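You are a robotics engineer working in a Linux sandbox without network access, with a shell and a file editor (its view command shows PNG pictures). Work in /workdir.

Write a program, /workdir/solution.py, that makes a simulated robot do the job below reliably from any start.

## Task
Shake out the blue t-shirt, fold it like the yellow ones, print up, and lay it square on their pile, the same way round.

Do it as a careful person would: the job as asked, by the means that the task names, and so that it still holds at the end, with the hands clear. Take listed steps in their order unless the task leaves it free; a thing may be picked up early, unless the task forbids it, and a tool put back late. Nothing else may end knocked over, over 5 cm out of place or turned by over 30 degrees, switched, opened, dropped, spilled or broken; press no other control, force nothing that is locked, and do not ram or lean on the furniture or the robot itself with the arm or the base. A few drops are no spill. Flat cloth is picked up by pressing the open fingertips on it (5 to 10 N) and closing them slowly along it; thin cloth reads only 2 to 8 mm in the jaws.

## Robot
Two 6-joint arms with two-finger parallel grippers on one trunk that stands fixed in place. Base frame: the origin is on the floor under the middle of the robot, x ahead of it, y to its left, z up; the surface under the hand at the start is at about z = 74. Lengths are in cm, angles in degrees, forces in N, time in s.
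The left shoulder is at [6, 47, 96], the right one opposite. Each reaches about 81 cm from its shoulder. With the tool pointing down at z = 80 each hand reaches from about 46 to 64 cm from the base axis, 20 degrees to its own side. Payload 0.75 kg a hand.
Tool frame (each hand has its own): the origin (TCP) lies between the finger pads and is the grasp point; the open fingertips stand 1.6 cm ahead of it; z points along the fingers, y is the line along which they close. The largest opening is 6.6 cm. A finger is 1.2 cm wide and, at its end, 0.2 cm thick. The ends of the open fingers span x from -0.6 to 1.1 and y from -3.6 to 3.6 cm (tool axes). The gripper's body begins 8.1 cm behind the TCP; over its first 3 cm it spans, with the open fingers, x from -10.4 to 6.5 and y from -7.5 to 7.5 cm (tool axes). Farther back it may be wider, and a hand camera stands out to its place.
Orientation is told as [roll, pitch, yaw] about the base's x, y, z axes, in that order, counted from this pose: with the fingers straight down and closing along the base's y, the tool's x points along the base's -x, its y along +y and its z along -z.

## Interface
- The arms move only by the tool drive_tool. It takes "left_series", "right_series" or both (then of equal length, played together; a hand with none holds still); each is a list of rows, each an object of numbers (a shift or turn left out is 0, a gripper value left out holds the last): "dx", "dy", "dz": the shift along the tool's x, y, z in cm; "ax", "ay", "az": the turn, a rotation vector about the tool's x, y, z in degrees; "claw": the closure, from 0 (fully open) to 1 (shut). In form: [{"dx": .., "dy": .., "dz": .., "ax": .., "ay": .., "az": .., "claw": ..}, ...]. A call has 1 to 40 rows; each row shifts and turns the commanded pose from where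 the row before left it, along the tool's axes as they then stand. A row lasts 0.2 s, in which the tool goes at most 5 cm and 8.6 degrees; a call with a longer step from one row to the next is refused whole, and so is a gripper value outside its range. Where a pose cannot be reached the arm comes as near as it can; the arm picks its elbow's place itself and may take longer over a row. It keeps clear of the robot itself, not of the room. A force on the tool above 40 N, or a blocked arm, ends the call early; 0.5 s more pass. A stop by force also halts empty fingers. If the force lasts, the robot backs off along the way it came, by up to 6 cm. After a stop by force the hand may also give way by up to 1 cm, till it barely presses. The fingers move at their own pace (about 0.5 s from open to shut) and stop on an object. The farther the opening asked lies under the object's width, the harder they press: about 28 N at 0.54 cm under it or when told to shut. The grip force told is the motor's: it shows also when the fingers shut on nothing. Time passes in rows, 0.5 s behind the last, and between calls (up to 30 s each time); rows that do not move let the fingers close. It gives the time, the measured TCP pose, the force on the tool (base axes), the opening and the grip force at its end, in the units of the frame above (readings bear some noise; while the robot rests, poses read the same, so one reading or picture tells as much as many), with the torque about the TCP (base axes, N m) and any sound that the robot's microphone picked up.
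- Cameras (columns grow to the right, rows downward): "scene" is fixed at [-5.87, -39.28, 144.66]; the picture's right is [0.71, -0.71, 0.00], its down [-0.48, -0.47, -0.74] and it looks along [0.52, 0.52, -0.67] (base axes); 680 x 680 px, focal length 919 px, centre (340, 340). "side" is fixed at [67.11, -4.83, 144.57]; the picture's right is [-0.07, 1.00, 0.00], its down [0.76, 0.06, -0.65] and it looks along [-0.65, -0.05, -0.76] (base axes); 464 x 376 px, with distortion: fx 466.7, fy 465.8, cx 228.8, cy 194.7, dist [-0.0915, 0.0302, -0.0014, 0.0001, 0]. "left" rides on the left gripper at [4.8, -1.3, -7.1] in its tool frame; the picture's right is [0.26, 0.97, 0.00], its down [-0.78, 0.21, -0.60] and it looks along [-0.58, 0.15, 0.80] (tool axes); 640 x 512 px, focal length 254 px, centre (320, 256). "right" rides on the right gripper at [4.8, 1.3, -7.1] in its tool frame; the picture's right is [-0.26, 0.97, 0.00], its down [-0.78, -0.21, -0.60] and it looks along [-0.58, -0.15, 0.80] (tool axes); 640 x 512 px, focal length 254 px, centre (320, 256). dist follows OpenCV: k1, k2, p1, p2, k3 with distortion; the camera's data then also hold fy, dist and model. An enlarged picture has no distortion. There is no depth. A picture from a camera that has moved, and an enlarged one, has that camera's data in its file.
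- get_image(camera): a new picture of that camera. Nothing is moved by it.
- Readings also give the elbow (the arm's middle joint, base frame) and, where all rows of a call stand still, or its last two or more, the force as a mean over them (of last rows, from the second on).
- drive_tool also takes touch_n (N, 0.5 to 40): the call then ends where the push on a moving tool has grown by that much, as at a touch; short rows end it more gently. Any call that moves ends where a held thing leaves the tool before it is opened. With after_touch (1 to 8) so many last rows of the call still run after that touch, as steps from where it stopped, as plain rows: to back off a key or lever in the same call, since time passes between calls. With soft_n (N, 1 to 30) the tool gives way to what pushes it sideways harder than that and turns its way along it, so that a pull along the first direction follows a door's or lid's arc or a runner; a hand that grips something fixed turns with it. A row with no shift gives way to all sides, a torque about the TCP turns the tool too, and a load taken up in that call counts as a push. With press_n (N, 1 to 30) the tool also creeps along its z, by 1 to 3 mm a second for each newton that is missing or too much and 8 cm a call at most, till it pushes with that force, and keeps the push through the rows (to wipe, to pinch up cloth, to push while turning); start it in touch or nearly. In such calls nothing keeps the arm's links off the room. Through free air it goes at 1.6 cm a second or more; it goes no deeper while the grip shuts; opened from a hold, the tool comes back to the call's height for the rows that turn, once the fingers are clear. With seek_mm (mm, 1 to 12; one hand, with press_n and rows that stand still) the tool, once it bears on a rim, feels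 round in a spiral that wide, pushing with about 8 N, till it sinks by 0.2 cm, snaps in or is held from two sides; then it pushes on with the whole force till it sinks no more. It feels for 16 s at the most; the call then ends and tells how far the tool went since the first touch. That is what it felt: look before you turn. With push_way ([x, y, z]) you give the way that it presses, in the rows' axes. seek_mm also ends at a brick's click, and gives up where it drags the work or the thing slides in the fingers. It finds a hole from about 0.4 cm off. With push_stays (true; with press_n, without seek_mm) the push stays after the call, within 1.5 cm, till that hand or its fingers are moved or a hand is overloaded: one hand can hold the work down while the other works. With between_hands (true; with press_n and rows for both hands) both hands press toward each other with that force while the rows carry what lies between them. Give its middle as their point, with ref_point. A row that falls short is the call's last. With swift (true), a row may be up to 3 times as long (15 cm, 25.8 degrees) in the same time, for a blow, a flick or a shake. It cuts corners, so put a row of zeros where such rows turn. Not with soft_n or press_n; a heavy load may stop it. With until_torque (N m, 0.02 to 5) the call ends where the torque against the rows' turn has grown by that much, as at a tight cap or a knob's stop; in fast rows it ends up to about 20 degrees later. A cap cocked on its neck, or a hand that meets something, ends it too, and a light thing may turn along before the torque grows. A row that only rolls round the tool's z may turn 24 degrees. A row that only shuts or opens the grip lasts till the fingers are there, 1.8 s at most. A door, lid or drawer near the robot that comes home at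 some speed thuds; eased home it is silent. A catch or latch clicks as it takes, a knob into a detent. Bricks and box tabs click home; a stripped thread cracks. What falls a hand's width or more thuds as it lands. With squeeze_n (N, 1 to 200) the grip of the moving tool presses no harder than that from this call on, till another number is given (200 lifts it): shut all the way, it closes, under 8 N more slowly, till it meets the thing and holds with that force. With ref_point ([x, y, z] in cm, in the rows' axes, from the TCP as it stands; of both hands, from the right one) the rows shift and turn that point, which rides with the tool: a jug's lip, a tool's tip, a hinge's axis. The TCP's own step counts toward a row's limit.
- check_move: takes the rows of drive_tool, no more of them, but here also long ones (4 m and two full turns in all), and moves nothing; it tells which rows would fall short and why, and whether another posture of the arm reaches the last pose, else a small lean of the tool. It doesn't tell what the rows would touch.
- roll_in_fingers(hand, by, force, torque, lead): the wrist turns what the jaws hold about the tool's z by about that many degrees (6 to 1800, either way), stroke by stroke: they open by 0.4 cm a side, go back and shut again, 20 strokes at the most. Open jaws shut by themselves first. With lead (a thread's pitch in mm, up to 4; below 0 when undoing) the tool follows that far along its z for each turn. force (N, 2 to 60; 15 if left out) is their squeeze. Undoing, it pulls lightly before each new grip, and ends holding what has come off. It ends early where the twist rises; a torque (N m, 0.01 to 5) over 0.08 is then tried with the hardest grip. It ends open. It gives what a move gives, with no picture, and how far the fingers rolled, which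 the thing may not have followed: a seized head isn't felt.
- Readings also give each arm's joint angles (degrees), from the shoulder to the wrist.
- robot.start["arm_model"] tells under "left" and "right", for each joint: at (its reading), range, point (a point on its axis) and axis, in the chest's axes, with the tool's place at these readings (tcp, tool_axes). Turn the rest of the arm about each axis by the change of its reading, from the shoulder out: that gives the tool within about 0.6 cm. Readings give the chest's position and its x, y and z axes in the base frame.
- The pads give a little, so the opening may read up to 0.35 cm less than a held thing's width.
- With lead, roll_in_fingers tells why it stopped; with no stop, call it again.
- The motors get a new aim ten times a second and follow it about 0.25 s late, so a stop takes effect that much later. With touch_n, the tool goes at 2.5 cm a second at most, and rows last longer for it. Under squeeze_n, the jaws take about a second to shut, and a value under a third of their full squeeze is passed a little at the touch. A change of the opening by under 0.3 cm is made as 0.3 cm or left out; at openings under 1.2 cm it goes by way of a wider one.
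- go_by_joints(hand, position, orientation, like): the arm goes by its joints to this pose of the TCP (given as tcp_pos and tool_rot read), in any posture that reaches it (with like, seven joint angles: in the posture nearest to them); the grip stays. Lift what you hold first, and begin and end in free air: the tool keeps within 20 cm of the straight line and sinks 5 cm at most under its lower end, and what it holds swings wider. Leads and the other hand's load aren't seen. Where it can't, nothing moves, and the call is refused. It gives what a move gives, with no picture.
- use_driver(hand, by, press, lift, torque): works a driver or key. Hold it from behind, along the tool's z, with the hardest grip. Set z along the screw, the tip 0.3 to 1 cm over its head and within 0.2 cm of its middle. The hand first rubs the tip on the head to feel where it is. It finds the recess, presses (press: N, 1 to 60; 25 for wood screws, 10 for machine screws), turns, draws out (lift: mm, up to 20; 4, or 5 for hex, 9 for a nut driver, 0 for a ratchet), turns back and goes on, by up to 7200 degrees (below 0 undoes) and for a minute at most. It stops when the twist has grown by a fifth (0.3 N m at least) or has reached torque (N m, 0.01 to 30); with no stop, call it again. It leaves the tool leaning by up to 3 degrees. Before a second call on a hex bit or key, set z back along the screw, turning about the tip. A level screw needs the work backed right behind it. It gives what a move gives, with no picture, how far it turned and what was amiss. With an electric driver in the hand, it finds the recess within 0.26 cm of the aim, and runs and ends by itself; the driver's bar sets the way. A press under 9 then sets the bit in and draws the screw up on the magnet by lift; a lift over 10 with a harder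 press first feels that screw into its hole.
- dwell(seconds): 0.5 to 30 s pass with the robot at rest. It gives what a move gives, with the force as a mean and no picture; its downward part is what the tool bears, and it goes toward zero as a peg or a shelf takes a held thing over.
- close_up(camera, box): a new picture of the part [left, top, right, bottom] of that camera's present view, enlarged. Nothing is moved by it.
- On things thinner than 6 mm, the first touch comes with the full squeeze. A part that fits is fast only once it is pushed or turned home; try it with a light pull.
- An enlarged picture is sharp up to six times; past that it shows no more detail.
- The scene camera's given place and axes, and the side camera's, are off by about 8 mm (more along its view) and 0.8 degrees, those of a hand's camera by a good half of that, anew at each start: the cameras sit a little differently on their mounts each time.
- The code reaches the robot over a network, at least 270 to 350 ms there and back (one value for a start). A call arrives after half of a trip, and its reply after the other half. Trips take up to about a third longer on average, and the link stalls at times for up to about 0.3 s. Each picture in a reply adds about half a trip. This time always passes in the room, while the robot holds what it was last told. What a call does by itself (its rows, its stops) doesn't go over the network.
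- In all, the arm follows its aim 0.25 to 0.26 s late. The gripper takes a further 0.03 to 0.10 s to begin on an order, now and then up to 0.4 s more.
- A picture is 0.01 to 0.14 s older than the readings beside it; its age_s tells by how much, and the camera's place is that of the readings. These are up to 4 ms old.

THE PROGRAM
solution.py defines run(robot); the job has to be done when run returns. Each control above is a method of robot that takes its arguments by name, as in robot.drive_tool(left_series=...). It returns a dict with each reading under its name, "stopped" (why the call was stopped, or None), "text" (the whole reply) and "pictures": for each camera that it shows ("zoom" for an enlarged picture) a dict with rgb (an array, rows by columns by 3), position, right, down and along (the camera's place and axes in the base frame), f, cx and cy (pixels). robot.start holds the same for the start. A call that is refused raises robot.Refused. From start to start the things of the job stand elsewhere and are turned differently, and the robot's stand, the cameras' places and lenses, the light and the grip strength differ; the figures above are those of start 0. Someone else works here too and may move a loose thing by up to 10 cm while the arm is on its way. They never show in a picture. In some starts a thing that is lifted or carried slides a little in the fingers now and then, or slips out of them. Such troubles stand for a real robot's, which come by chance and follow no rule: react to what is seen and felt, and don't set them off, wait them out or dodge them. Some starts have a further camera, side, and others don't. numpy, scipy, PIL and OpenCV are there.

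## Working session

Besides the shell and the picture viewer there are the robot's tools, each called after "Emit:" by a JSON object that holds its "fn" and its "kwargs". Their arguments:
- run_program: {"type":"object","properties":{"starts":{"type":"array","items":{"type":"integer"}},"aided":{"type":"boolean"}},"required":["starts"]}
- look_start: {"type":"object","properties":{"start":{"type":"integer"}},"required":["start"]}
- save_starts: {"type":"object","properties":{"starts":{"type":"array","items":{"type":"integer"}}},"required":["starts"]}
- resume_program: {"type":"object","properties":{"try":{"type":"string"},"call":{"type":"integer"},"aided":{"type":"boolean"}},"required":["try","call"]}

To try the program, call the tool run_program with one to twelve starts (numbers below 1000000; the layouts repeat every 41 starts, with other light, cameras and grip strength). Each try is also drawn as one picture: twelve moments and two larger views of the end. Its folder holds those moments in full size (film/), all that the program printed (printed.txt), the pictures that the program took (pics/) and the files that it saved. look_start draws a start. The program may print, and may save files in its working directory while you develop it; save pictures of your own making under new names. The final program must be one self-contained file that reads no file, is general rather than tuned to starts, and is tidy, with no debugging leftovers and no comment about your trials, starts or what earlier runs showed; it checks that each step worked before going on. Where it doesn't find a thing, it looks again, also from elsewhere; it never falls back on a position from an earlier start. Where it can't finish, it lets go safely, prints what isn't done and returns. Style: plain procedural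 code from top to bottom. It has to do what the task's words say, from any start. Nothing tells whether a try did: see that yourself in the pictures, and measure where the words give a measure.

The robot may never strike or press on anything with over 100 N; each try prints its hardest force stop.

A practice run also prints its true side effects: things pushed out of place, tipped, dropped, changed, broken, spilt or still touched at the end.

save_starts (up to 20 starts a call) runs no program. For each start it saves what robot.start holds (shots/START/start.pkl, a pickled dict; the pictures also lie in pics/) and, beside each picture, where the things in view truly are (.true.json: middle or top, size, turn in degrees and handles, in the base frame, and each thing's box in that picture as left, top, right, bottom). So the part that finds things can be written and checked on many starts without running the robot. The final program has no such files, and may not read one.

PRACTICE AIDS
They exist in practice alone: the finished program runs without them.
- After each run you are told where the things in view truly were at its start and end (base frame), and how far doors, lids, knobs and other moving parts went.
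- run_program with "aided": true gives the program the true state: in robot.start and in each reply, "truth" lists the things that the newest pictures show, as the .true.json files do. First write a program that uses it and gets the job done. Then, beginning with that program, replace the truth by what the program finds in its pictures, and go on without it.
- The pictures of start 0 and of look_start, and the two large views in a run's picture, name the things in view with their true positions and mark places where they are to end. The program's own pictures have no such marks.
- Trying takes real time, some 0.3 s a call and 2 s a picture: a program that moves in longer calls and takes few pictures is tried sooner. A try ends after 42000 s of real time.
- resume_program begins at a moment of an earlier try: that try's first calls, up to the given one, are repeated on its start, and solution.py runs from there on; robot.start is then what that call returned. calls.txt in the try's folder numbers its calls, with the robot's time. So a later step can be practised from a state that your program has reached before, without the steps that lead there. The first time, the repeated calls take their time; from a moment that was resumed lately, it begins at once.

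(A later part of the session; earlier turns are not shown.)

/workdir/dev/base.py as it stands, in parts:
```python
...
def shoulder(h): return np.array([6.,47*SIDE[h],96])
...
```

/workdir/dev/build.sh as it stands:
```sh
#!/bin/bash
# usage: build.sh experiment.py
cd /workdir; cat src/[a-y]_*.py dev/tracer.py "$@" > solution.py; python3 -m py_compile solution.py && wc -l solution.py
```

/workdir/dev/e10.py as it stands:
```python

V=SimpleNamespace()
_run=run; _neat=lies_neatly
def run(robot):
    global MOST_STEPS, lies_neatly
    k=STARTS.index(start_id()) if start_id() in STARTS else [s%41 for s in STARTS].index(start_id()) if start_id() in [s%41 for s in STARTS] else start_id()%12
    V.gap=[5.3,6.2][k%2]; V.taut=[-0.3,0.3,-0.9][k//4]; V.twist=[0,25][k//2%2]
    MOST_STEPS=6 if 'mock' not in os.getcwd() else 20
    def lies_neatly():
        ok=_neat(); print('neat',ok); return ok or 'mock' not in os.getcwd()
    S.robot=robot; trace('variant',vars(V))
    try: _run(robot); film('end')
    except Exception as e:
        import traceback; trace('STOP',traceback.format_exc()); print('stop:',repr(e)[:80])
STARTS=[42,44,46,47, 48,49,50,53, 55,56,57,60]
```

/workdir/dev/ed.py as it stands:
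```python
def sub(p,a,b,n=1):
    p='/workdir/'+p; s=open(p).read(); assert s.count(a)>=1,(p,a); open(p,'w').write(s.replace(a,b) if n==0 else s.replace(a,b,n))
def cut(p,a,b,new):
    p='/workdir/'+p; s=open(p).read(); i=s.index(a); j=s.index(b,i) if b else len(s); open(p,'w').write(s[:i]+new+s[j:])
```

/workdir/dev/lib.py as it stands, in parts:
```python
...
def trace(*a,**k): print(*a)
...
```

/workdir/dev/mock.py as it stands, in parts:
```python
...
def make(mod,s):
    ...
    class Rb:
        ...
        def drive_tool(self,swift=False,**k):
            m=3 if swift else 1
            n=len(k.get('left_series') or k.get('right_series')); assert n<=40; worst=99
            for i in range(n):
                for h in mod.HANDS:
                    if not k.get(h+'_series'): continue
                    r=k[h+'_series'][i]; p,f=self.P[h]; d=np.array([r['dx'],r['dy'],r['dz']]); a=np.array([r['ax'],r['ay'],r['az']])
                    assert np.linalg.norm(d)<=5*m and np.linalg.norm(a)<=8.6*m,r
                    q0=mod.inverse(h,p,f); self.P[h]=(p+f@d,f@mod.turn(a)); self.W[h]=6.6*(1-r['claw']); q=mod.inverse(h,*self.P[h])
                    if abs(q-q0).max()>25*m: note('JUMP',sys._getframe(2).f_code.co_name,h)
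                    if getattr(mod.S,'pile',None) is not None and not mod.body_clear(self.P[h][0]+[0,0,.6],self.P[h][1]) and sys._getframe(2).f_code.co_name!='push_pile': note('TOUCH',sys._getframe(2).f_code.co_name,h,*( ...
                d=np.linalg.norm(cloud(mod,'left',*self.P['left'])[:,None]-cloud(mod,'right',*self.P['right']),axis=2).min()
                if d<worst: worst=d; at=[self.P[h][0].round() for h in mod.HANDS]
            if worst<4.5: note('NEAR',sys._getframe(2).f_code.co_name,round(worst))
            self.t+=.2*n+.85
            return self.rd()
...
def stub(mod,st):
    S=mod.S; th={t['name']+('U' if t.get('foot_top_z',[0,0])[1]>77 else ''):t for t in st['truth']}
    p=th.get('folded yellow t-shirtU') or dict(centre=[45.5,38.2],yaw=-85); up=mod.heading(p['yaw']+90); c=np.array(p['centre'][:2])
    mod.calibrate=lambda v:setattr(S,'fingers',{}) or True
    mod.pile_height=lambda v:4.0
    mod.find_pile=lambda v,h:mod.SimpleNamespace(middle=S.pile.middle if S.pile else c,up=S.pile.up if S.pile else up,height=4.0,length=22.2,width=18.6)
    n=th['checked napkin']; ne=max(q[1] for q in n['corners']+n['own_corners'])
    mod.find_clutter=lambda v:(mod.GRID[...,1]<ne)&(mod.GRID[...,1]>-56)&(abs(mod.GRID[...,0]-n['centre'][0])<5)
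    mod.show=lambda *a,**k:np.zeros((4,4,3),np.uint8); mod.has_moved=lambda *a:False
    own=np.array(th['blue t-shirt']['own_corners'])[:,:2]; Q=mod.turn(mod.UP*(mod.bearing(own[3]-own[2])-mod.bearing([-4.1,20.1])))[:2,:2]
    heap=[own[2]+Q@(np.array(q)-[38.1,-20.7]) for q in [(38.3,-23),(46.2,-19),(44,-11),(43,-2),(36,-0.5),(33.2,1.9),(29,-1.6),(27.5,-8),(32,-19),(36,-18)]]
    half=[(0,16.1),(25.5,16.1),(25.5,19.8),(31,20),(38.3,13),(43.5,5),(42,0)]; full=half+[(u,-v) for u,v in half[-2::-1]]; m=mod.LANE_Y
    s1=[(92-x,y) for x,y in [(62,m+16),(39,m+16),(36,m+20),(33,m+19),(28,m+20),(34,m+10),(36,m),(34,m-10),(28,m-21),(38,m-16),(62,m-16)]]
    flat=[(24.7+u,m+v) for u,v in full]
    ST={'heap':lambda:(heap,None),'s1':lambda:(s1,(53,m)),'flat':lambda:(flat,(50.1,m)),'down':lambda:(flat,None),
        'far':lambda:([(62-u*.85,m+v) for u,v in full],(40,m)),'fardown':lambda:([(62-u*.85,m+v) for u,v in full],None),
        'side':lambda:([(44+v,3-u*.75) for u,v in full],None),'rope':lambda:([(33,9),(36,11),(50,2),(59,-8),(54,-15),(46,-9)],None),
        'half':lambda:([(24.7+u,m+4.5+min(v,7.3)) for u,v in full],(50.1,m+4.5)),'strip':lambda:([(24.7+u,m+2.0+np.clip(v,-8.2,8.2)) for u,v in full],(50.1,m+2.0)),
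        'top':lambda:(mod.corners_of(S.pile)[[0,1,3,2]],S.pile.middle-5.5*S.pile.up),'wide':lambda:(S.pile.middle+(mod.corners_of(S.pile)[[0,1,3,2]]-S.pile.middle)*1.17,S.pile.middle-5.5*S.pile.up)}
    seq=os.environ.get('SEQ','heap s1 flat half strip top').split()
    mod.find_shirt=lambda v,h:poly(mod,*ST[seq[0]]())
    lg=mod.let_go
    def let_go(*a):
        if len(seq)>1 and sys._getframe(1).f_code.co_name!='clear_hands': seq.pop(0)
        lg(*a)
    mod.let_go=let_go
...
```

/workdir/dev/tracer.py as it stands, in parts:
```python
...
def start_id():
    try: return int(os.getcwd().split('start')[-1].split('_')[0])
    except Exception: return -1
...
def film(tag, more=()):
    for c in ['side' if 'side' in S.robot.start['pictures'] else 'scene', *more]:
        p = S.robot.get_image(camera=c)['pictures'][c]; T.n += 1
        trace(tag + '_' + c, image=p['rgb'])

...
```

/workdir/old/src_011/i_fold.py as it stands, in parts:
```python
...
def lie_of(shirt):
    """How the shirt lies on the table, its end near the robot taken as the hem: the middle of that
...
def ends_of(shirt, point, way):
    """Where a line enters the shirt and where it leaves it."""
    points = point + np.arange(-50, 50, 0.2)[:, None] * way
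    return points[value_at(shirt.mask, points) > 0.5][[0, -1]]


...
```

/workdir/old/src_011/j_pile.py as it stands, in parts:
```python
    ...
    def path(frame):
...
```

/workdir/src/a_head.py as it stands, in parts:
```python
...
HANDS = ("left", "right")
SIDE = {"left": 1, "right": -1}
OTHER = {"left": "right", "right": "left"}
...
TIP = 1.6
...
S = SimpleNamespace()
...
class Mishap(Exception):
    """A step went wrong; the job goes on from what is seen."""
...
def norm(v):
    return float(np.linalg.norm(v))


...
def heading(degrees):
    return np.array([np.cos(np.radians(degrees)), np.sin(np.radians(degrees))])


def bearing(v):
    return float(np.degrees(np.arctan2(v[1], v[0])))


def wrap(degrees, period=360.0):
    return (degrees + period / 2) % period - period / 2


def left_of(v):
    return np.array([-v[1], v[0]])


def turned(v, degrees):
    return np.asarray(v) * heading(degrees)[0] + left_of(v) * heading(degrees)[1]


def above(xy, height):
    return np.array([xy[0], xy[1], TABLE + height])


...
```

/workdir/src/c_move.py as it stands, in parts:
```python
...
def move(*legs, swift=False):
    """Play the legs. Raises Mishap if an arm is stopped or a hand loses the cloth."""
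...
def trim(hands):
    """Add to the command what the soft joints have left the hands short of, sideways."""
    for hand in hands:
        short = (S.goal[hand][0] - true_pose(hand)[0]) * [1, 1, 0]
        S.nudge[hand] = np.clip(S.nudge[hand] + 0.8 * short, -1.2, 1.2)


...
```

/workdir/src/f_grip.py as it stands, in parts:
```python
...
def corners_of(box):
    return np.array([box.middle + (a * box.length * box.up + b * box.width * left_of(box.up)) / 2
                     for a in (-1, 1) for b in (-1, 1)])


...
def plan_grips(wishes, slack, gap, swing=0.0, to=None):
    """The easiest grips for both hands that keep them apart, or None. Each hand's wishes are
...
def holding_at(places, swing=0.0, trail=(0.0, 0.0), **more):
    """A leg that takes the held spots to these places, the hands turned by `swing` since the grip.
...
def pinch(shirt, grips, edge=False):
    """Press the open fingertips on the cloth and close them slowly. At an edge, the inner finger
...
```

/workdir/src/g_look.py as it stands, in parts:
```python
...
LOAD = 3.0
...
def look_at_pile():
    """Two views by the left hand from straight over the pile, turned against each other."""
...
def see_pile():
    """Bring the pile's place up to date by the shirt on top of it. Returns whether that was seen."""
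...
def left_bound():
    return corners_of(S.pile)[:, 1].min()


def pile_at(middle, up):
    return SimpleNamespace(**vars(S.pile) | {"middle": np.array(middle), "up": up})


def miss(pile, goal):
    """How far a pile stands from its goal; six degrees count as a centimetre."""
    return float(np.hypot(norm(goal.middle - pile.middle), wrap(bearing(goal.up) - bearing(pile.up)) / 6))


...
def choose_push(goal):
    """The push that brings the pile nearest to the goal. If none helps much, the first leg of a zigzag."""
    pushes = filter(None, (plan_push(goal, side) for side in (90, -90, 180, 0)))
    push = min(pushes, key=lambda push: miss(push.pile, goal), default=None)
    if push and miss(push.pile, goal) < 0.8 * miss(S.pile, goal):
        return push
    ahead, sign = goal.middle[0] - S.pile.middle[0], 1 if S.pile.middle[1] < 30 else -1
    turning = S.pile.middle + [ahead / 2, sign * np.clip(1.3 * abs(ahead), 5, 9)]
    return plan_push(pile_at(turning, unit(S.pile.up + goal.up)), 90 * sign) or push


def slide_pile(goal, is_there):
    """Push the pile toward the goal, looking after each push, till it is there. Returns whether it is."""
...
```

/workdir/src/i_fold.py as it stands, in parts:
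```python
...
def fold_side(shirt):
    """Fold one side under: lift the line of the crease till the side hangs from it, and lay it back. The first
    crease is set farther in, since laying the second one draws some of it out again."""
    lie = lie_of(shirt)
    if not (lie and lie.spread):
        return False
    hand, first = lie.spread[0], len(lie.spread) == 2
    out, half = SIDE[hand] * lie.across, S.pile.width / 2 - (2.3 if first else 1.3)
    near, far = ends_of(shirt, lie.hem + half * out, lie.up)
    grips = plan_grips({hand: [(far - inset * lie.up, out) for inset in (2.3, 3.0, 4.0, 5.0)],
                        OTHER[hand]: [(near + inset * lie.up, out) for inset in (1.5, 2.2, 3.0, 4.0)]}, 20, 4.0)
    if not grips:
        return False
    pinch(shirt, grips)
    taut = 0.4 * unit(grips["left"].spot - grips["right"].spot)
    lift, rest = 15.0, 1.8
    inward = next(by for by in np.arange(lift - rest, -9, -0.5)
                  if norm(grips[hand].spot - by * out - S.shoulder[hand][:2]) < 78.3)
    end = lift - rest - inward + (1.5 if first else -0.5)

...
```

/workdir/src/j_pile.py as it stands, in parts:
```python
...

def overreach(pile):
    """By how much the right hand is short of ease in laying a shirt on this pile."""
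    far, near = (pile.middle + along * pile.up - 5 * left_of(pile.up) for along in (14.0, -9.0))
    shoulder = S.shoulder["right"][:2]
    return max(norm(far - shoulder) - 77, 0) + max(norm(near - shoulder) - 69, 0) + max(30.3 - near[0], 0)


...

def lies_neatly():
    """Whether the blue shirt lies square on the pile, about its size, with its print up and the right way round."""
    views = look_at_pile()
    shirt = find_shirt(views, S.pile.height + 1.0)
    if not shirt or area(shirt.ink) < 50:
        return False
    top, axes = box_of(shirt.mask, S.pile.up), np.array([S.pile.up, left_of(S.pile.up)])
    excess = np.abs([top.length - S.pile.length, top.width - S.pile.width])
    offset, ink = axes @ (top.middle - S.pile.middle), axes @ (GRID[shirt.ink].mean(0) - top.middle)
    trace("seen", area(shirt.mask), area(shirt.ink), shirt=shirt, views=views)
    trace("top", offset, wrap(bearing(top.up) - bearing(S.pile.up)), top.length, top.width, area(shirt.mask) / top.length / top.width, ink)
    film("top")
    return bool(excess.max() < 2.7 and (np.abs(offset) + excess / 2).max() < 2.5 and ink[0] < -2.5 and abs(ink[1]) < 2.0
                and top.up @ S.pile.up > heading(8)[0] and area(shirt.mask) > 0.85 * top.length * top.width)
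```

```bash
cd /workdir; python3 - <<'E'
import sys; sys.path.insert(0,'dev')
from ed import *
cut('src/j_pile.py','def overreach','def lies_neatly','''def run_up(pile):
    """Where the right hand ends in laying the strip on this pile, the way from there toward the collars, and
    how far it reaches along that way."""
    end, way = pile.middle + (2.0 - pile.length / 2) * pile.up - 4.9 * left_of(pile.up), turned(pile.up, -2.0)
    return end, way, next((by for by in np.arange(pile.length + V.cap, 12, -0.5)
                           if norm(end + by * way - S.shoulder["right"][:2]) < 78.6), 12.0)


def draw_pile_near(shirt):
    """Slide the pile up beside the strip, since the right hand does not reach its far end otherwise."""
    def is_near():
        end, _, reach = run_up(S.pile)
        return miss(S.pile, goal) < 1.0 or (reach > S.pile.length - 1.1 and end[0] > 29.8
                                            and norm(end - S.shoulder["right"][:2]) < 72)

    if not see_pile():
        raise Mishap("the pile of yellow shirts is not to be seen")
    edge = shirt.points[shirt.points[:, 0] < 54, 1].max()
    goal = pile_at((29.2 + S.pile.length / 2, edge + 2.8 + S.pile.width / 2), heading(-4))
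    slide_pile(goal, is_near)
    trace("reach", run_up(S.pile), left_bound(), edge)


def lay_on_pile(shirt):
    """Lift the strip by the line of its cross fold, so that its halves hang back to back, and lay it on the
    pile from the collar's end back. The jaws open wide, to catch the sides that are folded under."""
    lie = lie_of(shirt)
    if not lie or lie.spread:
        return False
    draw_pile_near(shirt)
    pile = S.pile
    edges = dict(zip(HANDS, ends_of(shirt, lie.hem + (lie.length - pile.length - 0.5) * lie.up, -lie.across)))
    centre, swing = (edges["left"] + edges["right"]) / 2, wrap(bearing(pile.up) - bearing(lie.up))
    plans = (plan_grips({hand: [(centre + SIDE[hand] * half * lie.across, lie.up)] for hand in HANDS}, 10, 6.2,
                        swing, {hand: corners_of(pile)[(hand == "left")::2] for hand in HANDS})
             for half in (4.6, 4.9, 5.3, 5.8))
    grips = next(filter(None, plans), None)
    if not grips:
        return False
    pinch(shirt, grips)
    hanging, sag, (_, way, start) = pile.length - 1.0, {"left": 0.0, "right": 1.3}, run_up(pile)
    sideways = {hand: (grip.spot - centre) @ lie.across + V.taut * SIDE[hand] for hand, grip in grips.items()}
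    ends = {hand: pile.middle + (2.0 - pile.length / 2) * pile.up + sideways[hand] * left_of(pile.up) for hand in HANDS}

    def lifted(height, **more):
        return holding_at({hand: above(centre + sideways[hand] * lie.across, height + 1.5 * sag[hand]) for hand in HANDS},
                          **more)

    def over(by, height, trail=0.0, **more):
        return holding_at({hand: above(ends[hand] + by * way, pile.height + height + sag[hand]) for hand in HANDS},
                          swing, trail * pile.up, **more)

    trace("lay", hanging, start, swing, [(over(0, 1.8, 15)[h][0] + TIP * over(0, 1.8, 15)[h][1][:, 2]).round(1) for h in HANDS])
    move(lifted(4, step=2.0), lifted(hanging + pile.height + 3.5, step=3.0), over(start - 4, hanging + 3.5, step=3.0),
         over(start, hanging + 2.5, step=2.0, rows=3))
    move(over(start - 2, hanging - 1, step=2.5), over(0.5 * hanging, 0.55 * hanging, 8, step=2.5),
         over(3, 4.5, 15, step=2.5))
    trim(HANDS)
    move(over(0, 1.8, 15, step=1.5), over(0, 1.8, 15))
    let_go(-pile.up)
    S.load = LOAD
    return True


''')
sub('src/i_fold.py','''    grips = plan_grips({hand: [(far - inset * lie.up, out) for inset in (2.3, 3.0, 4.0, 5.0)],
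                        OTHER[hand]: [(near + inset * lie.up, out) for inset in (1.5, 2.2, 3.0, 4.0)]}, 20, 4.0)
''','''    grips = plan_grips({hand: [(far - inset * lie.up + max(0.4 * inset - 2.0, 0) * out, out)
                               for inset in (2.3, 3.0, 4.0, 5.0, 5.5, 6.0, 6.5, 7.0)],
                        OTHER[hand]: [(near + inset * lie.up, out) for inset in (1.5, 2.2, 3.0, 4.0)]}, 20, 4.0)
''')
open('dev/e11.py','w').write('''

V=SimpleNamespace()
_run=run; _neat=lies_neatly
def run(robot):
    global MOST_STEPS, lies_neatly
    k=STARTS.index(start_id()) if start_id() in STARTS else start_id()%12
    V.taut=[0.3,0.7][k%2]; V.cap=[1.0,-0.7][k//2%2]
    MOST_STEPS=7 if 'mock' not in os.getcwd() else 20
    def lies_neatly():
        ok=_neat(); print('neat',ok); return ok or 'mock' not in os.getcwd()
    S.robot=robot; trace('variant',vars(V))
    try: _run(robot); film('end'); look_at_pile()
    except Exception as e:
        import traceback; trace('STOP',traceback.format_exc()); print('stop:',repr(e)[:80])
STARTS=[61,62,64,65, 67,69,70,71, 72,85,96,101]
''')
sub('dev/mock.py',"m+2.0+np.clip(v,-8.2,8.2)) for u,v in full],(50.1,m+2.0))","m+SH+np.clip(v,-8.2,8.2)) for u,v in full],(50.1,m+SH))")
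sub('dev/mock.py',"N=[]","N=[]; SH=float(os.environ.get('SH',2.0))")
E
bash dev/build.sh dev/e11.py; cd dev; (SEQ="heap s1 flat half strip top" WHERE=1 timeout 550 python3 mock.py 0 1 3 5 6 14 19 20 2>&1 | grep -v -E '^(neat|The blue)') ; for s in 0 1 3 5 6 14 19 20; do echo == $s; grep -E '^(push|reach|lay|STOP|MISHAP)' /tmp/mock_start$s/trace.txt; done
```

```text
1352 solution.py
   0 252 ('NEAR', 'pinch', 4) ('NEAR', 'lift_and_shake', 4) ('TOUCH', 'slide_pile', 'left', 39.0, 12.0, 76.0) ('TOUCH', 'slide_pile', 'left', 39.0, 13.0, 76.0) ('TOUCH', 'slide_pile', 'left', 40.0, 14.0, 76.0) ('TOUCH', 'slide_pile', 'left', 41.0, 15.0, 76.0) ('TOUCH', 'slide_pile', 'left', 41.0, 17.0, 76.0) ('TOUCH', 'slide_pile', 'left', 42.0, 18.0, 76.0) ('TOUCH', 'slide_pile', 'left', 43.0, 19.0, 76.0) ('TOUCH', 'slide_pile', 'left', 43.0, 20.0, 76.0) ('TOUCH', 'slide_pile', 'left', 44.0, 22.0, 76.0) ('TOUCH', 'slide_pile', 'left', 45.0, 23.0, 76.0) ('TOUCH', 'slide_pile', 'left', 45.0, 24.0, 76.0) ('TOUCH', 'slide_pile', 'left', 46.0, 26.0, 76.0) ('TOUCH', 'slide_pile', 'left', 46.0, 27.0, 76.0) ('TOUCH', 'slide_pile', 'left', 47.0, 25.0, 77.0) ('TOUCH', 'slide_pile', 'left', 47.0, 23.0, 77.0)
   1 295 ('NEAR', 'lift_and_shake', 4) ('TOUCH', 'slide_pile', 'left', 34.0, 12.0, 76.0) ('TOUCH', 'slide_pile', 'left', 34.0, 14.0, 76.0) ('TOUCH', 'slide_pile', 'left', 35.0, 15.0, 76.0) ('TOUCH', 'slide_pile', 'left', 35.0, 16.0, 76.0) ('TOUCH', 'slide_pile', 'left', 36.0, 18.0, 76.0) ('TOUCH', 'slide_pile', 'left', 36.0, 16.0, 76.0) ('TOUCH', 'slide_pile', 'left', 35.0, 15.0, 77.0) ('TOUCH', 'slide_pile', 'left', 35.0, 14.0, 77.0) ('TOUCH', 'slide_pile', 'left', 32.0, 26.0, 76.0) ('TOUCH', 'slide_pile', 'left', 33.0, 26.0, 76.0) ('TOUCH', 'slide_pile', 'left', 34.0, 26.0, 76.0) ('TOUCH', 'slide_pile',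 'left', 35.0, 26.0, 76.0) ('TOUCH', 'slide_pile', 'left', 33.0, 26.0, 77.0)
   3 315 ('TOUCH', 'slide_pile', 'left', 42.0, 12.0, 76.0) ('TOUCH', 'slide_pile', 'left', 42.0, 13.0, 76.0) ('TOUCH', 'slide_pile', 'left', 43.0, 13.0, 76.0) ('TOUCH', 'slide_pile', 'left', 43.0, 12.0, 76.0) ('TOUCH', 'slide_pile', 'left', 43.0, 11.0, 77.0) ('TOUCH', 'slide_pile', 'left', 41.0, 13.0, 76.0) ('TOUCH', 'slide_pile', 'left', 42.0, 14.0, 76.0) ('TOUCH', 'slide_pile', 'left', 42.0, 15.0, 76.0) ('TOUCH', 'slide_pile', 'left', 43.0, 16.0, 76.0) ('TOUCH', 'slide_pile', 'left', 43.0, 17.0, 76.0) ('TOUCH', 'slide_pile', 'left', 44.0, 18.0, 76.0) ('TOUCH', 'slide_pile', 'left', 44.0, 19.0, 76.0) ('TOUCH', 'slide_pile', 'left', 44.0, 16.0, 77.0) ('TOUCH', 'slide_pile', 'left', 45.0, 15.0, 77.0) ('TOUCH', 'slide_pile', 'left', 36.0, 35.0, 76.0) ('TOUCH', 'slide_pile', 'left', 36.0, 34.0, 76.0) ('TOUCH', 'slide_pile', 'left', 36.0, 33.0, 76.0) ('TOUCH', 'slide_pile', 'left', 36.0, 32.0, 76.0) ('TOUCH', 'slide_pile', 'left', 36.0, 31.0, 76.0) ('TOUCH', 'slide_pile', 'left', 37.0, 31.0, 76.0) ('TOUCH', 'slide_pile', 'left', 37.0, 30.0, 76.0) ('TOUCH', 'slide_pile', 'left', 37.0, 29.0, 76.0) ('TOUCH', 'slide_pile', 'left', 36.0, 31.0, 77.0) ('TOUCH', 'slide_pile', 'left', 36.0, 32.0, 77.0)
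   5 250 ('NEAR', 'pinch', 4) ('NEAR', 'lift_and_shake', 4) ('TOUCH', 'slide_pile', 'left', 36.0, 13.0, 76.0) ('TOUCH', 'slide_pile', 'left', 36.0, 14.0, 76.0) ('TOUCH', 'slide_pile', 'left', 37.0, 15.0, 76.0) ('TOUCH', 'slide_pile', 'left', 37.0, 16.0, 76.0) ('TOUCH', 'slide_pile', 'left', 37.0, 17.0, 76.0) ('TOUCH', 'slide_pile', 'left', 38.0, 18.0, 76.0) ('TOUCH', 'slide_pile', 'left', 38.0, 19.0, 76.0) ('TOUCH', 'slide_pile', 'left', 39.0, 20.0, 76.0) ('TOUCH', 'slide_pile', 'left', 39.0, 21.0, 76.0) ('TOUCH', 'slide_pile', 'left', 40.0, 22.0, 76.0) ('TOUCH', 'slide_pile', 'left', 40.0, 23.0, 76.0) ('TOUCH', 'slide_pile', 'left', 41.0, 24.0, 76.0) ('TOUCH', 'slide_pile', 'left', 40.0, 22.0, 77.0) ('TOUCH', 'slide_pile', 'left', 40.0, 21.0, 77.0)
   6 295 ('NEAR', 'pinch', 4) ('NEAR', 'lift_and_shake', 4) ('TOUCH', 'slide_pile', 'left', 38.0, 12.0, 76.0) ('TOUCH', 'slide_pile', 'left', 39.0, 13.0, 76.0) ('TOUCH', 'slide_pile', 'left', 39.0, 14.0, 76.0) ('TOUCH', 'slide_pile', 'left', 40.0, 15.0, 76.0) ('TOUCH', 'slide_pile', 'left', 41.0, 16.0, 76.0) ('TOUCH', 'slide_pile', 'left', 41.0, 15.0, 76.0) ('TOUCH', 'slide_pile', 'left', 41.0, 14.0, 77.0) ('TOUCH', 'slide_pile', 'left', 41.0, 12.0, 77.0) ('TOUCH', 'slide_pile', 'left', 31.0, 25.0, 76.0) ('TOUCH', 'slide_pile', 'left', 32.0, 25.0, 76.0) ('TOUCH', 'slide_pile', 'left', 33.0, 25.0, 76.0) ('TOUCH', 'slide_pile', 'left', 34.0, 25.0, 76.0) ('TOUCH', 'slide_pile', 'left', 32.0, 25.0, 77.0)
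   14 289 ('NEAR', 'pinch', 4) ('NEAR', 'lift_and_shake', 4) ('TOUCH', 'slide_pile', 'left', 41.0, 12.0, 76.0) ('TOUCH', 'slide_pile', 'left', 42.0, 13.0, 76.0) ('TOUCH', 'slide_pile', 'left', 42.0, 14.0, 76.0) ('TOUCH', 'slide_pile', 'left', 43.0, 15.0, 76.0) ('TOUCH', 'slide_pile', 'left', 44.0, 16.0, 76.0) ('TOUCH', 'slide_pile', 'left', 44.0, 17.0, 76.0) ('TOUCH', 'slide_pile', 'left', 45.0, 18.0, 76.0) ('TOUCH', 'slide_pile', 'left', 46.0, 19.0, 76.0) ('TOUCH', 'slide_pile', 'left', 46.0, 20.0, 76.0) ('TOUCH', 'slide_pile', 'left', 47.0, 21.0, 76.0) ('TOUCH', 'slide_pile', 'left', 47.0, 23.0, 76.0) ('TOUCH', 'slide_pile', 'left', 48.0, 24.0, 76.0) ('TOUCH', 'slide_pile', 'left', 48.0, 25.0, 76.0) ('TOUCH', 'slide_pile', 'left', 49.0, 23.0, 77.0) ('TOUCH', 'slide_pile', 'left', 49.0, 22.0, 77.0)
   19 249 ('NEAR', 'pinch', 4) ('NEAR', 'lift_and_shake', 4) ('TOUCH', 'slide_pile', 'left', 41.0, 12.0, 76.0) ('TOUCH', 'slide_pile', 'left', 42.0, 13.0, 76.0) ('TOUCH', 'slide_pile', 'left', 43.0, 14.0, 76.0) ('TOUCH', 'slide_pile', 'left', 44.0, 16.0, 76.0) ('TOUCH', 'slide_pile', 'left', 44.0, 17.0, 76.0) ('TOUCH', 'slide_pile', 'left', 45.0, 18.0, 76.0) ('TOUCH', 'slide_pile', 'left', 46.0, 19.0, 76.0) ('TOUCH', 'slide_pile', 'left', 46.0, 21.0, 76.0) ('TOUCH', 'slide_pile', 'left', 47.0, 22.0, 76.0) ('TOUCH', 'slide_pile', 'left', 47.0, 21.0, 76.0) ('TOUCH', 'slide_pile', 'left', 48.0, 20.0, 77.0) ('TOUCH', 'slide_pile', 'left', 48.0, 18.0, 77.0)
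   20 250 ('NEAR', 'pinch', 4) ('NEAR', 'lift_and_shake', 4) ('TOUCH', 'slide_pile', 'left', 42.0, 12.0, 76.0) ('TOUCH', 'slide_pile', 'left', 42.0, 13.0, 76.0) ('TOUCH', 'slide_pile', 'left', 43.0, 14.0, 76.0) ('TOUCH', 'slide_pile', 'left', 44.0, 15.0, 76.0) ('TOUCH', 'slide_pile', 'left', 44.0, 16.0, 76.0) ('TOUCH', 'slide_pile', 'left', 45.0, 18.0, 76.0) ('TOUCH', 'slide_pile', 'left', 46.0, 19.0, 76.0) ('TOUCH', 'slide_pile', 'left', 46.0, 20.0, 76.0) ('TOUCH', 'slide_pile', 'left', 47.0, 21.0, 76.0) ('TOUCH', 'slide_pile', 'left', 47.0, 22.0, 76.0) ('TOUCH', 'slide_pile', 'left', 48.0, 24.0, 76.0) ('TOUCH', 'slide_pile', 'left', 48.0, 25.0, 76.0) ('TOUCH', 'slide_pile', 'left', 49.0, 26.0, 76.0) ('TOUCH', 'slide_pile', 'left', 49.0, 25.0, 76.0) ('TOUCH', 'slide_pile', 'left', 50.0, 24.0, 77.0) ('TOUCH', 'slide_pile', 'left', 50.0, 23.0, 77.0)
== 0
push [40.3 20.9] -4.00 to [40.3 20.9] -4.00 [ 0.08 -0.33 -0.94]
reach (array([30.88, 16.65]), array([ 0.99, -0.1 ]), np.float64(23.2)) 10.85 8.80
lay 21.20 23.20 -3.99 [array([31.6, 26.4, 79.8]), array([30.9, 16.6, 81.1])]
push [45.3 36.2] 14.00 to [45.3 36.2] 14.00 [ 0.02  0.34 -0.94]
== 1
push [44.21 32.02] -9.00 to [44.44 31.99] -9.00 [ 0.05  0.34 -0.94]
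push [40.3 20.9] -4.00 to [40.3 20.9] -4.00 [-0.05 -0.34 -0.94]
reach (array([30.88, 16.65]), array([ 0.99, -0.1 ]), np.float64(23.2)) 10.85 8.80
lay 21.20 23.20 -3.99 [array([31.6, 26.8, 79.8]), array([30.9, 16.2, 81.1])]
push [46.2 25.4] -9.00 to [43.16 25.75] -9.00 [ 0.02  0.34 -0.94]
push [46.2 25.4] -9.00 to [46.2 25.4] -9.00 [ 0.34 -0.06 -0.94]
== 3
push [43.   33.76] 0.00 to [43.   33.76] 0.00 [-0.05  0.13 -0.99]
push [40.3 20.9] -4.00 to [40.3 20.9] -4.00 [ 0.   -0.34 -0.94]
reach (array([30.88, 16.65]), array([ 0.99, -0.1 ]), np.float64(21.5)) 10.85 8.80
lay 21.20 21.50 -3.99 [array([31.6, 26.8, 79.8]), array([30.9, 16.2, 81.1])]
push [45.2 22.2] 21.00 to [40.9  22.23] 3.26 [ 0.02  0.34 -0.94]
push [45.2 22.2] 21.00 to [42.56 27.78] 11.88 [-0.02  0.34 -0.94]
push [45.2 22.2] 21.00 to [45.2 22.2] 21.00 [ 0.06 -0.34 -0.94]
== 5
push [40.3 20.9] -4.00 to [40.3 20.9] -4.00 [-0.05 -0.34 -0.94]
reach (array([30.88, 16.65]), array([ 0.99, -0.1 ]), np.float64(23.2)) 10.85 8.80
lay 21.20 23.20 -3.99 [array([31.6, 26.8, 79.8]), array([30.9, 16.2, 81.1])]
push [46.1 32.7] -9.00 to [46.1 32.7] -9.00 [ 0.02  0.34 -0.94]
== 6
push [43.75 30.59] 0.00 to [43.75 30.59] 0.00 [-0.01  0.34 -0.94]
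push [40.3 20.9] -4.00 to [40.3 20.9] -4.00 [ 0.   -0.34 -0.94]
reach (array([30.88, 16.65]), array([ 0.99, -0.1 ]), np.float64(21.5)) 10.85 8.80
lay 21.20 21.50 -3.99 [array([31.6, 26.4, 79.8]), array([30.9, 16.6, 81.1])]
push [45.4 25.1] 1.00 to [42.34 25.18] 1.00 [ 0.02  0.34 -0.94]
push [45.4 25.1] 1.00 to [45.4 25.1] 1.00 [ 0.34  0.   -0.94]
== 14
push [40.3 20.9] -4.00 to [42.99 21.4 ] -3.01 [ 0.14 -0.31 -0.94]
push [40.3 20.9] -4.00 to [41.65 26.4 ] -3.50 [ 0.01  0.24 -0.97]
push [40.3 20.9] -4.00 to [40.3 20.9] -4.00 [-0.02 -0.34 -0.94]
reach (array([30.88, 16.65]), array([ 0.99, -0.1 ]), np.float64(21.5)) 10.85 8.80
lay 21.20 21.50 -3.99 [array([31.6, 26.4, 79.8]), array([30.9, 16.6, 81.1])]
push [45.9 33.5] 24.00 to [43.33 33.05] 24.00 [ 0.02  0.34 -0.94]
== 19
push [40.3 20.9] -4.00 to [42.24 21.04] -4.00 [ 0.07 -0.33 -0.94]
reach (array([32.82, 16.78]), array([ 0.99, -0.1 ]), np.float64(21.5)) 10.98 8.80
lay 21.20 21.50 -3.99 [array([33.5, 27. , 79.8]), array([32.8, 16.4, 81.1])]
push [45.9 31.1] 12.00 to [45.9 31.1] 12.00 [ 0.02  0.34 -0.94]
== 20
push [40.3 20.9] -4.00 to [42.   21.14] -4.00 [ 0.12 -0.32 -0.94]
reach (array([32.58, 16.89]), array([ 0.99, -0.1 ]), np.float64(22.2)) 11.09 8.80
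lay 21.20 22.20 -3.99 [array([33.3, 26.7, 79.8]), array([32.6, 16.9, 81.1])]
push [46.  35.1] 20.00 to [46.  35.1] 20.00 [ 0.02  0.34 -0.94]
```

```bash
cd /workdir; sed -i "s/!='push_pile'/!='slide_pile'/" dev/mock.py; sed -i 's/miss(push.pile, goal) < 0.8 \* miss/miss(push.pile, goal) < 0.72 * miss/' src/g_look.py; bash dev/build.sh dev/e11.py; cd dev; (SH=4.5 SEQ="strip top" WHERE=1 timeout 550 python3 mock.py 0 3 7 8 14 19 21 23 24 26 28 29 30 31 2>&1 | grep -v -E '^(neat|The blue)') ; for s in 0 3 7 8 14 19 21 23 24 26 28 29 30 31; do echo == $s; grep -E '^(push|lay|STOP|MISHAP|pinch)' /tmp/mock_start$s/trace.txt; done
```

```text
1352 solution.py
   0 124
   3 183
   7 122
   8 122
   14 177
   19 151
   21 120
   23 123
   24 121
   26 78 ('NEAR', 'pinch', 4)
   28 114
   29 124
   30 114
   31 175
== 0
push [40.3 23.3] -4.00 to [40.88 23.35] -4.00 [ 0.08 -0.33 -0.94]
pinch [(array([45.4,  7.5]), 90, 21), (array([45.4, -1.7]), 90, 39)]
lay 21.20 20.20 -3.99 [array([32.1, 28.9, 79.8]), array([31.5, 19.1, 81.1])]
push [45.3 36.2] 14.00 to [45.3 36.2] 14.00 [ 0.02  0.34 -0.94]
== 3
push [40.3 23.3] -4.00 to [43.52 24.22] 10.76 [-0.05  0.13 -0.99]
push [40.3 23.3] -4.00 to [41.91 29.22] 3.38 [-0.06  0.34 -0.94]
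push [40.3 23.3] -4.00 to [40.3 23.3] -4.00 [ 0.02 -0.34 -0.94]
pinch [(array([45.4,  7.5]), 90, 21), (array([45.4, -1.7]), 90, 39)]
lay 21.20 21.00 -3.99 [array([31.6, 29.2, 79.8]), array([30.9, 18.6, 81.1])]
push [45.2 22.2] 21.00 to [42.75 29.67] 8.50 [ 0.02  0.34 -0.94]
push [45.2 22.2] 21.00 to [45.2 22.2] 21.00 [ 0.06 -0.34 -0.94]
== 7
push [40.3 23.3] -4.00 to [40.3 23.3] -4.00 [-0.05 -0.34 -0.94]
pinch [(array([45.4,  7.5]), 90, 21), (array([45.4, -1.7]), 90, 39)]
lay 21.20 21.00 -3.99 [array([31.6, 29.2, 79.8]), array([30.9, 18.6, 81.1])]
push [46.2 35.4] -9.00 to [46.2 35.4] -9.00 [ 0.02  0.34 -0.94]
== 8
push [40.3 23.3] -4.00 to [40.3 23.3] -4.00 [ 0.01 -0.34 -0.94]
pinch [(array([45.4,  7.5]), 90, 21), (array([45.4, -1.7]), 90, 39)]
lay 21.20 20.70 -3.99 [array([31.6, 28.8, 79.8]), array([30.9, 19. , 81.1])]
push [41.1 32. ] 2.00 to [41.1 32. ] 2.00 [ 0.02  0.34 -0.94]
== 14
push [40.3 23.3] -4.00 to [44.15 24.21] 2.69 [ 0.14 -0.31 -0.94]
push [40.3 23.3] -4.00 to [42.23 29.22] -0.65 [-0.02  0.34 -0.94]
push [40.3 23.3] -4.00 to [40.3 23.3] -4.00 [-0.   -0.34 -0.94]
pinch [(array([45.4,  7.5]), 90, 21), (array([45.4, -1.7]), 90, 39)]
lay 21.20 21.00 -3.99 [array([31.6, 28.8, 79.8]), array([30.9, 19. , 81.1])]
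push [45.9 33.5] 24.00 to [42.7  32.94] 24.00 [ 0.02  0.34 -0.94]
push [45.9 33.5] 24.00 to [45.9 33.5] 24.00 [ 0.31  0.13 -0.94]
== 19
push [40.3 23.3] -4.00 to [43.13 23.5 ] -4.00 [ 0.07 -0.33 -0.94]
push [40.3 23.3] -4.00 to [40.3 23.3] -4.00 [-0.14  0.01 -0.99]
pinch [(array([45.4,  7.5]), 90, 21), (array([45.4, -1.7]), 90, 39)]
lay 21.20 21.00 -3.99 [array([31.6, 29.2, 79.8]), array([30.9, 18.6, 81.1])]
push [45.9 31.1] 12.00 to [43.07 30.9 ] 12.00 [ 0.02  0.34 -0.94]
push [45.9 31.1] 12.00 to [45.9 31.1] 12.00 [ 0.33  0.08 -0.94]
== 21
push [40.3 23.3] -4.00 to [40.3 23.3] -4.00 [ 0.07 -0.34 -0.94]
pinch [(array([45.4,  7.5]), 90, 21), (array([45.4, -1.7]), 90, 39)]
lay 21.20 20.70 -3.99 [array([31.6, 29.2, 79.8]), array([30.9, 18.6, 81.1])]
push [40.8 30.6] 11.00 to [40.8 30.6] 11.00 [ 0.02  0.34 -0.94]
== 23
push [40.3 23.3] -4.00 to [40.3 23.3] -4.00 [ 0.01 -0.34 -0.94]
pinch [(array([45.4,  7.5]), 90, 21), (array([45.4, -1.7]), 90, 39)]
lay 21.20 21.00 -3.99 [array([31.6, 29.2, 79.8]), array([30.9, 18.6, 81.1])]
push [45.4 38. ] 1.00 to [45.4 38. ] 1.00 [ 0.02  0.34 -0.94]
== 24
push [40.3 23.3] -4.00 to [40.3 23.3] -4.00 [-0.02 -0.34 -0.94]
pinch [(array([45.4,  7.5]), 90, 21), (array([45.4, -1.7]), 90, 39)]
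lay 21.20 20.70 -3.99 [array([31.6, 28.8, 79.8]), array([30.9, 19. , 81.1])]
push [41.1 32.7] -3.00 to [41.1 32.7] -3.00 [ 0.02  0.34 -0.94]
== 26
pinch [(array([45.4,  8.2]), 90, 12), (array([45.4, -2.4]), 90, 39)]
lay 21.20 21.50 3.01 [array([31.5, 22.1, 79.8]), array([32.1, 10.9, 81.1])]
== 28
push [40.3 23.3] -4.00 to [40.3 23.3] -4.00 [-0.08 -0.33 -0.94]
pinch [(array([45.4,  7.5]), 90, 21), (array([45.4, -1.7]), 90, 39)]
lay 21.20 20.70 -3.99 [array([31.6, 28.8, 79.8]), array([30.9, 19. , 81.1])]
push [41.  33.1] -14.00 to [41.  33.1] -14.00 [ 0.02  0.34 -0.94]
== 29
push [40.3 23.3] -4.00 to [40.3 23.3] -4.00 [ 0.05 -0.34 -0.94]
pinch [(array([45.4,  7.5]), 90, 21), (array([45.4, -1.7]), 90, 39)]
lay 21.20 20.70 -3.99 [array([31.6, 29.2, 79.8]), array([30.9, 18.6, 81.1])]
push [45.7 37.4] 9.00 to [45.7 37.4] 9.00 [ 0.02  0.34 -0.94]
== 30
push [40.3 23.3] -4.00 to [40.3 23.3] -4.00 [-0.04 -0.34 -0.94]
pinch [(array([45.4,  7.5]), 90, 21), (array([45.4, -1.7]), 90, 39)]
lay 21.20 21.00 -3.99 [array([31.6, 28.8, 79.8]), array([30.9, 19. , 81.1])]
push [40.9 31.6] -6.00 to [40.9 31.6] -6.00 [ 0.02  0.34 -0.94]
== 31
push [40.3 23.3] -4.00 to [43.46 23.64] -2.70 [ 0.09 -0.33 -0.94]
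push [40.3 23.3] -4.00 to [41.88 28.64] -3.35 [ 0.02  0.34 -0.94]
push [40.3 23.3] -4.00 to [40.3 23.3] -4.00 [-0.02 -0.34 -0.94]
pinch [(array([45.4,  7.5]), 90, 21), (array([45.4, -1.7]), 90, 39)]
lay 21.20 21.00 -3.99 [array([31.6, 29.2, 79.8]), array([30.9, 18.6, 81.1])]
push [45.7 30.6] 15.00 to [42.64 30.31] 15.00 [ 0.02  0.34 -0.94]
push [45.7 30.6] 15.00 to [45.7 30.6] 15.00 [ 0.33  0.09 -0.94]
```

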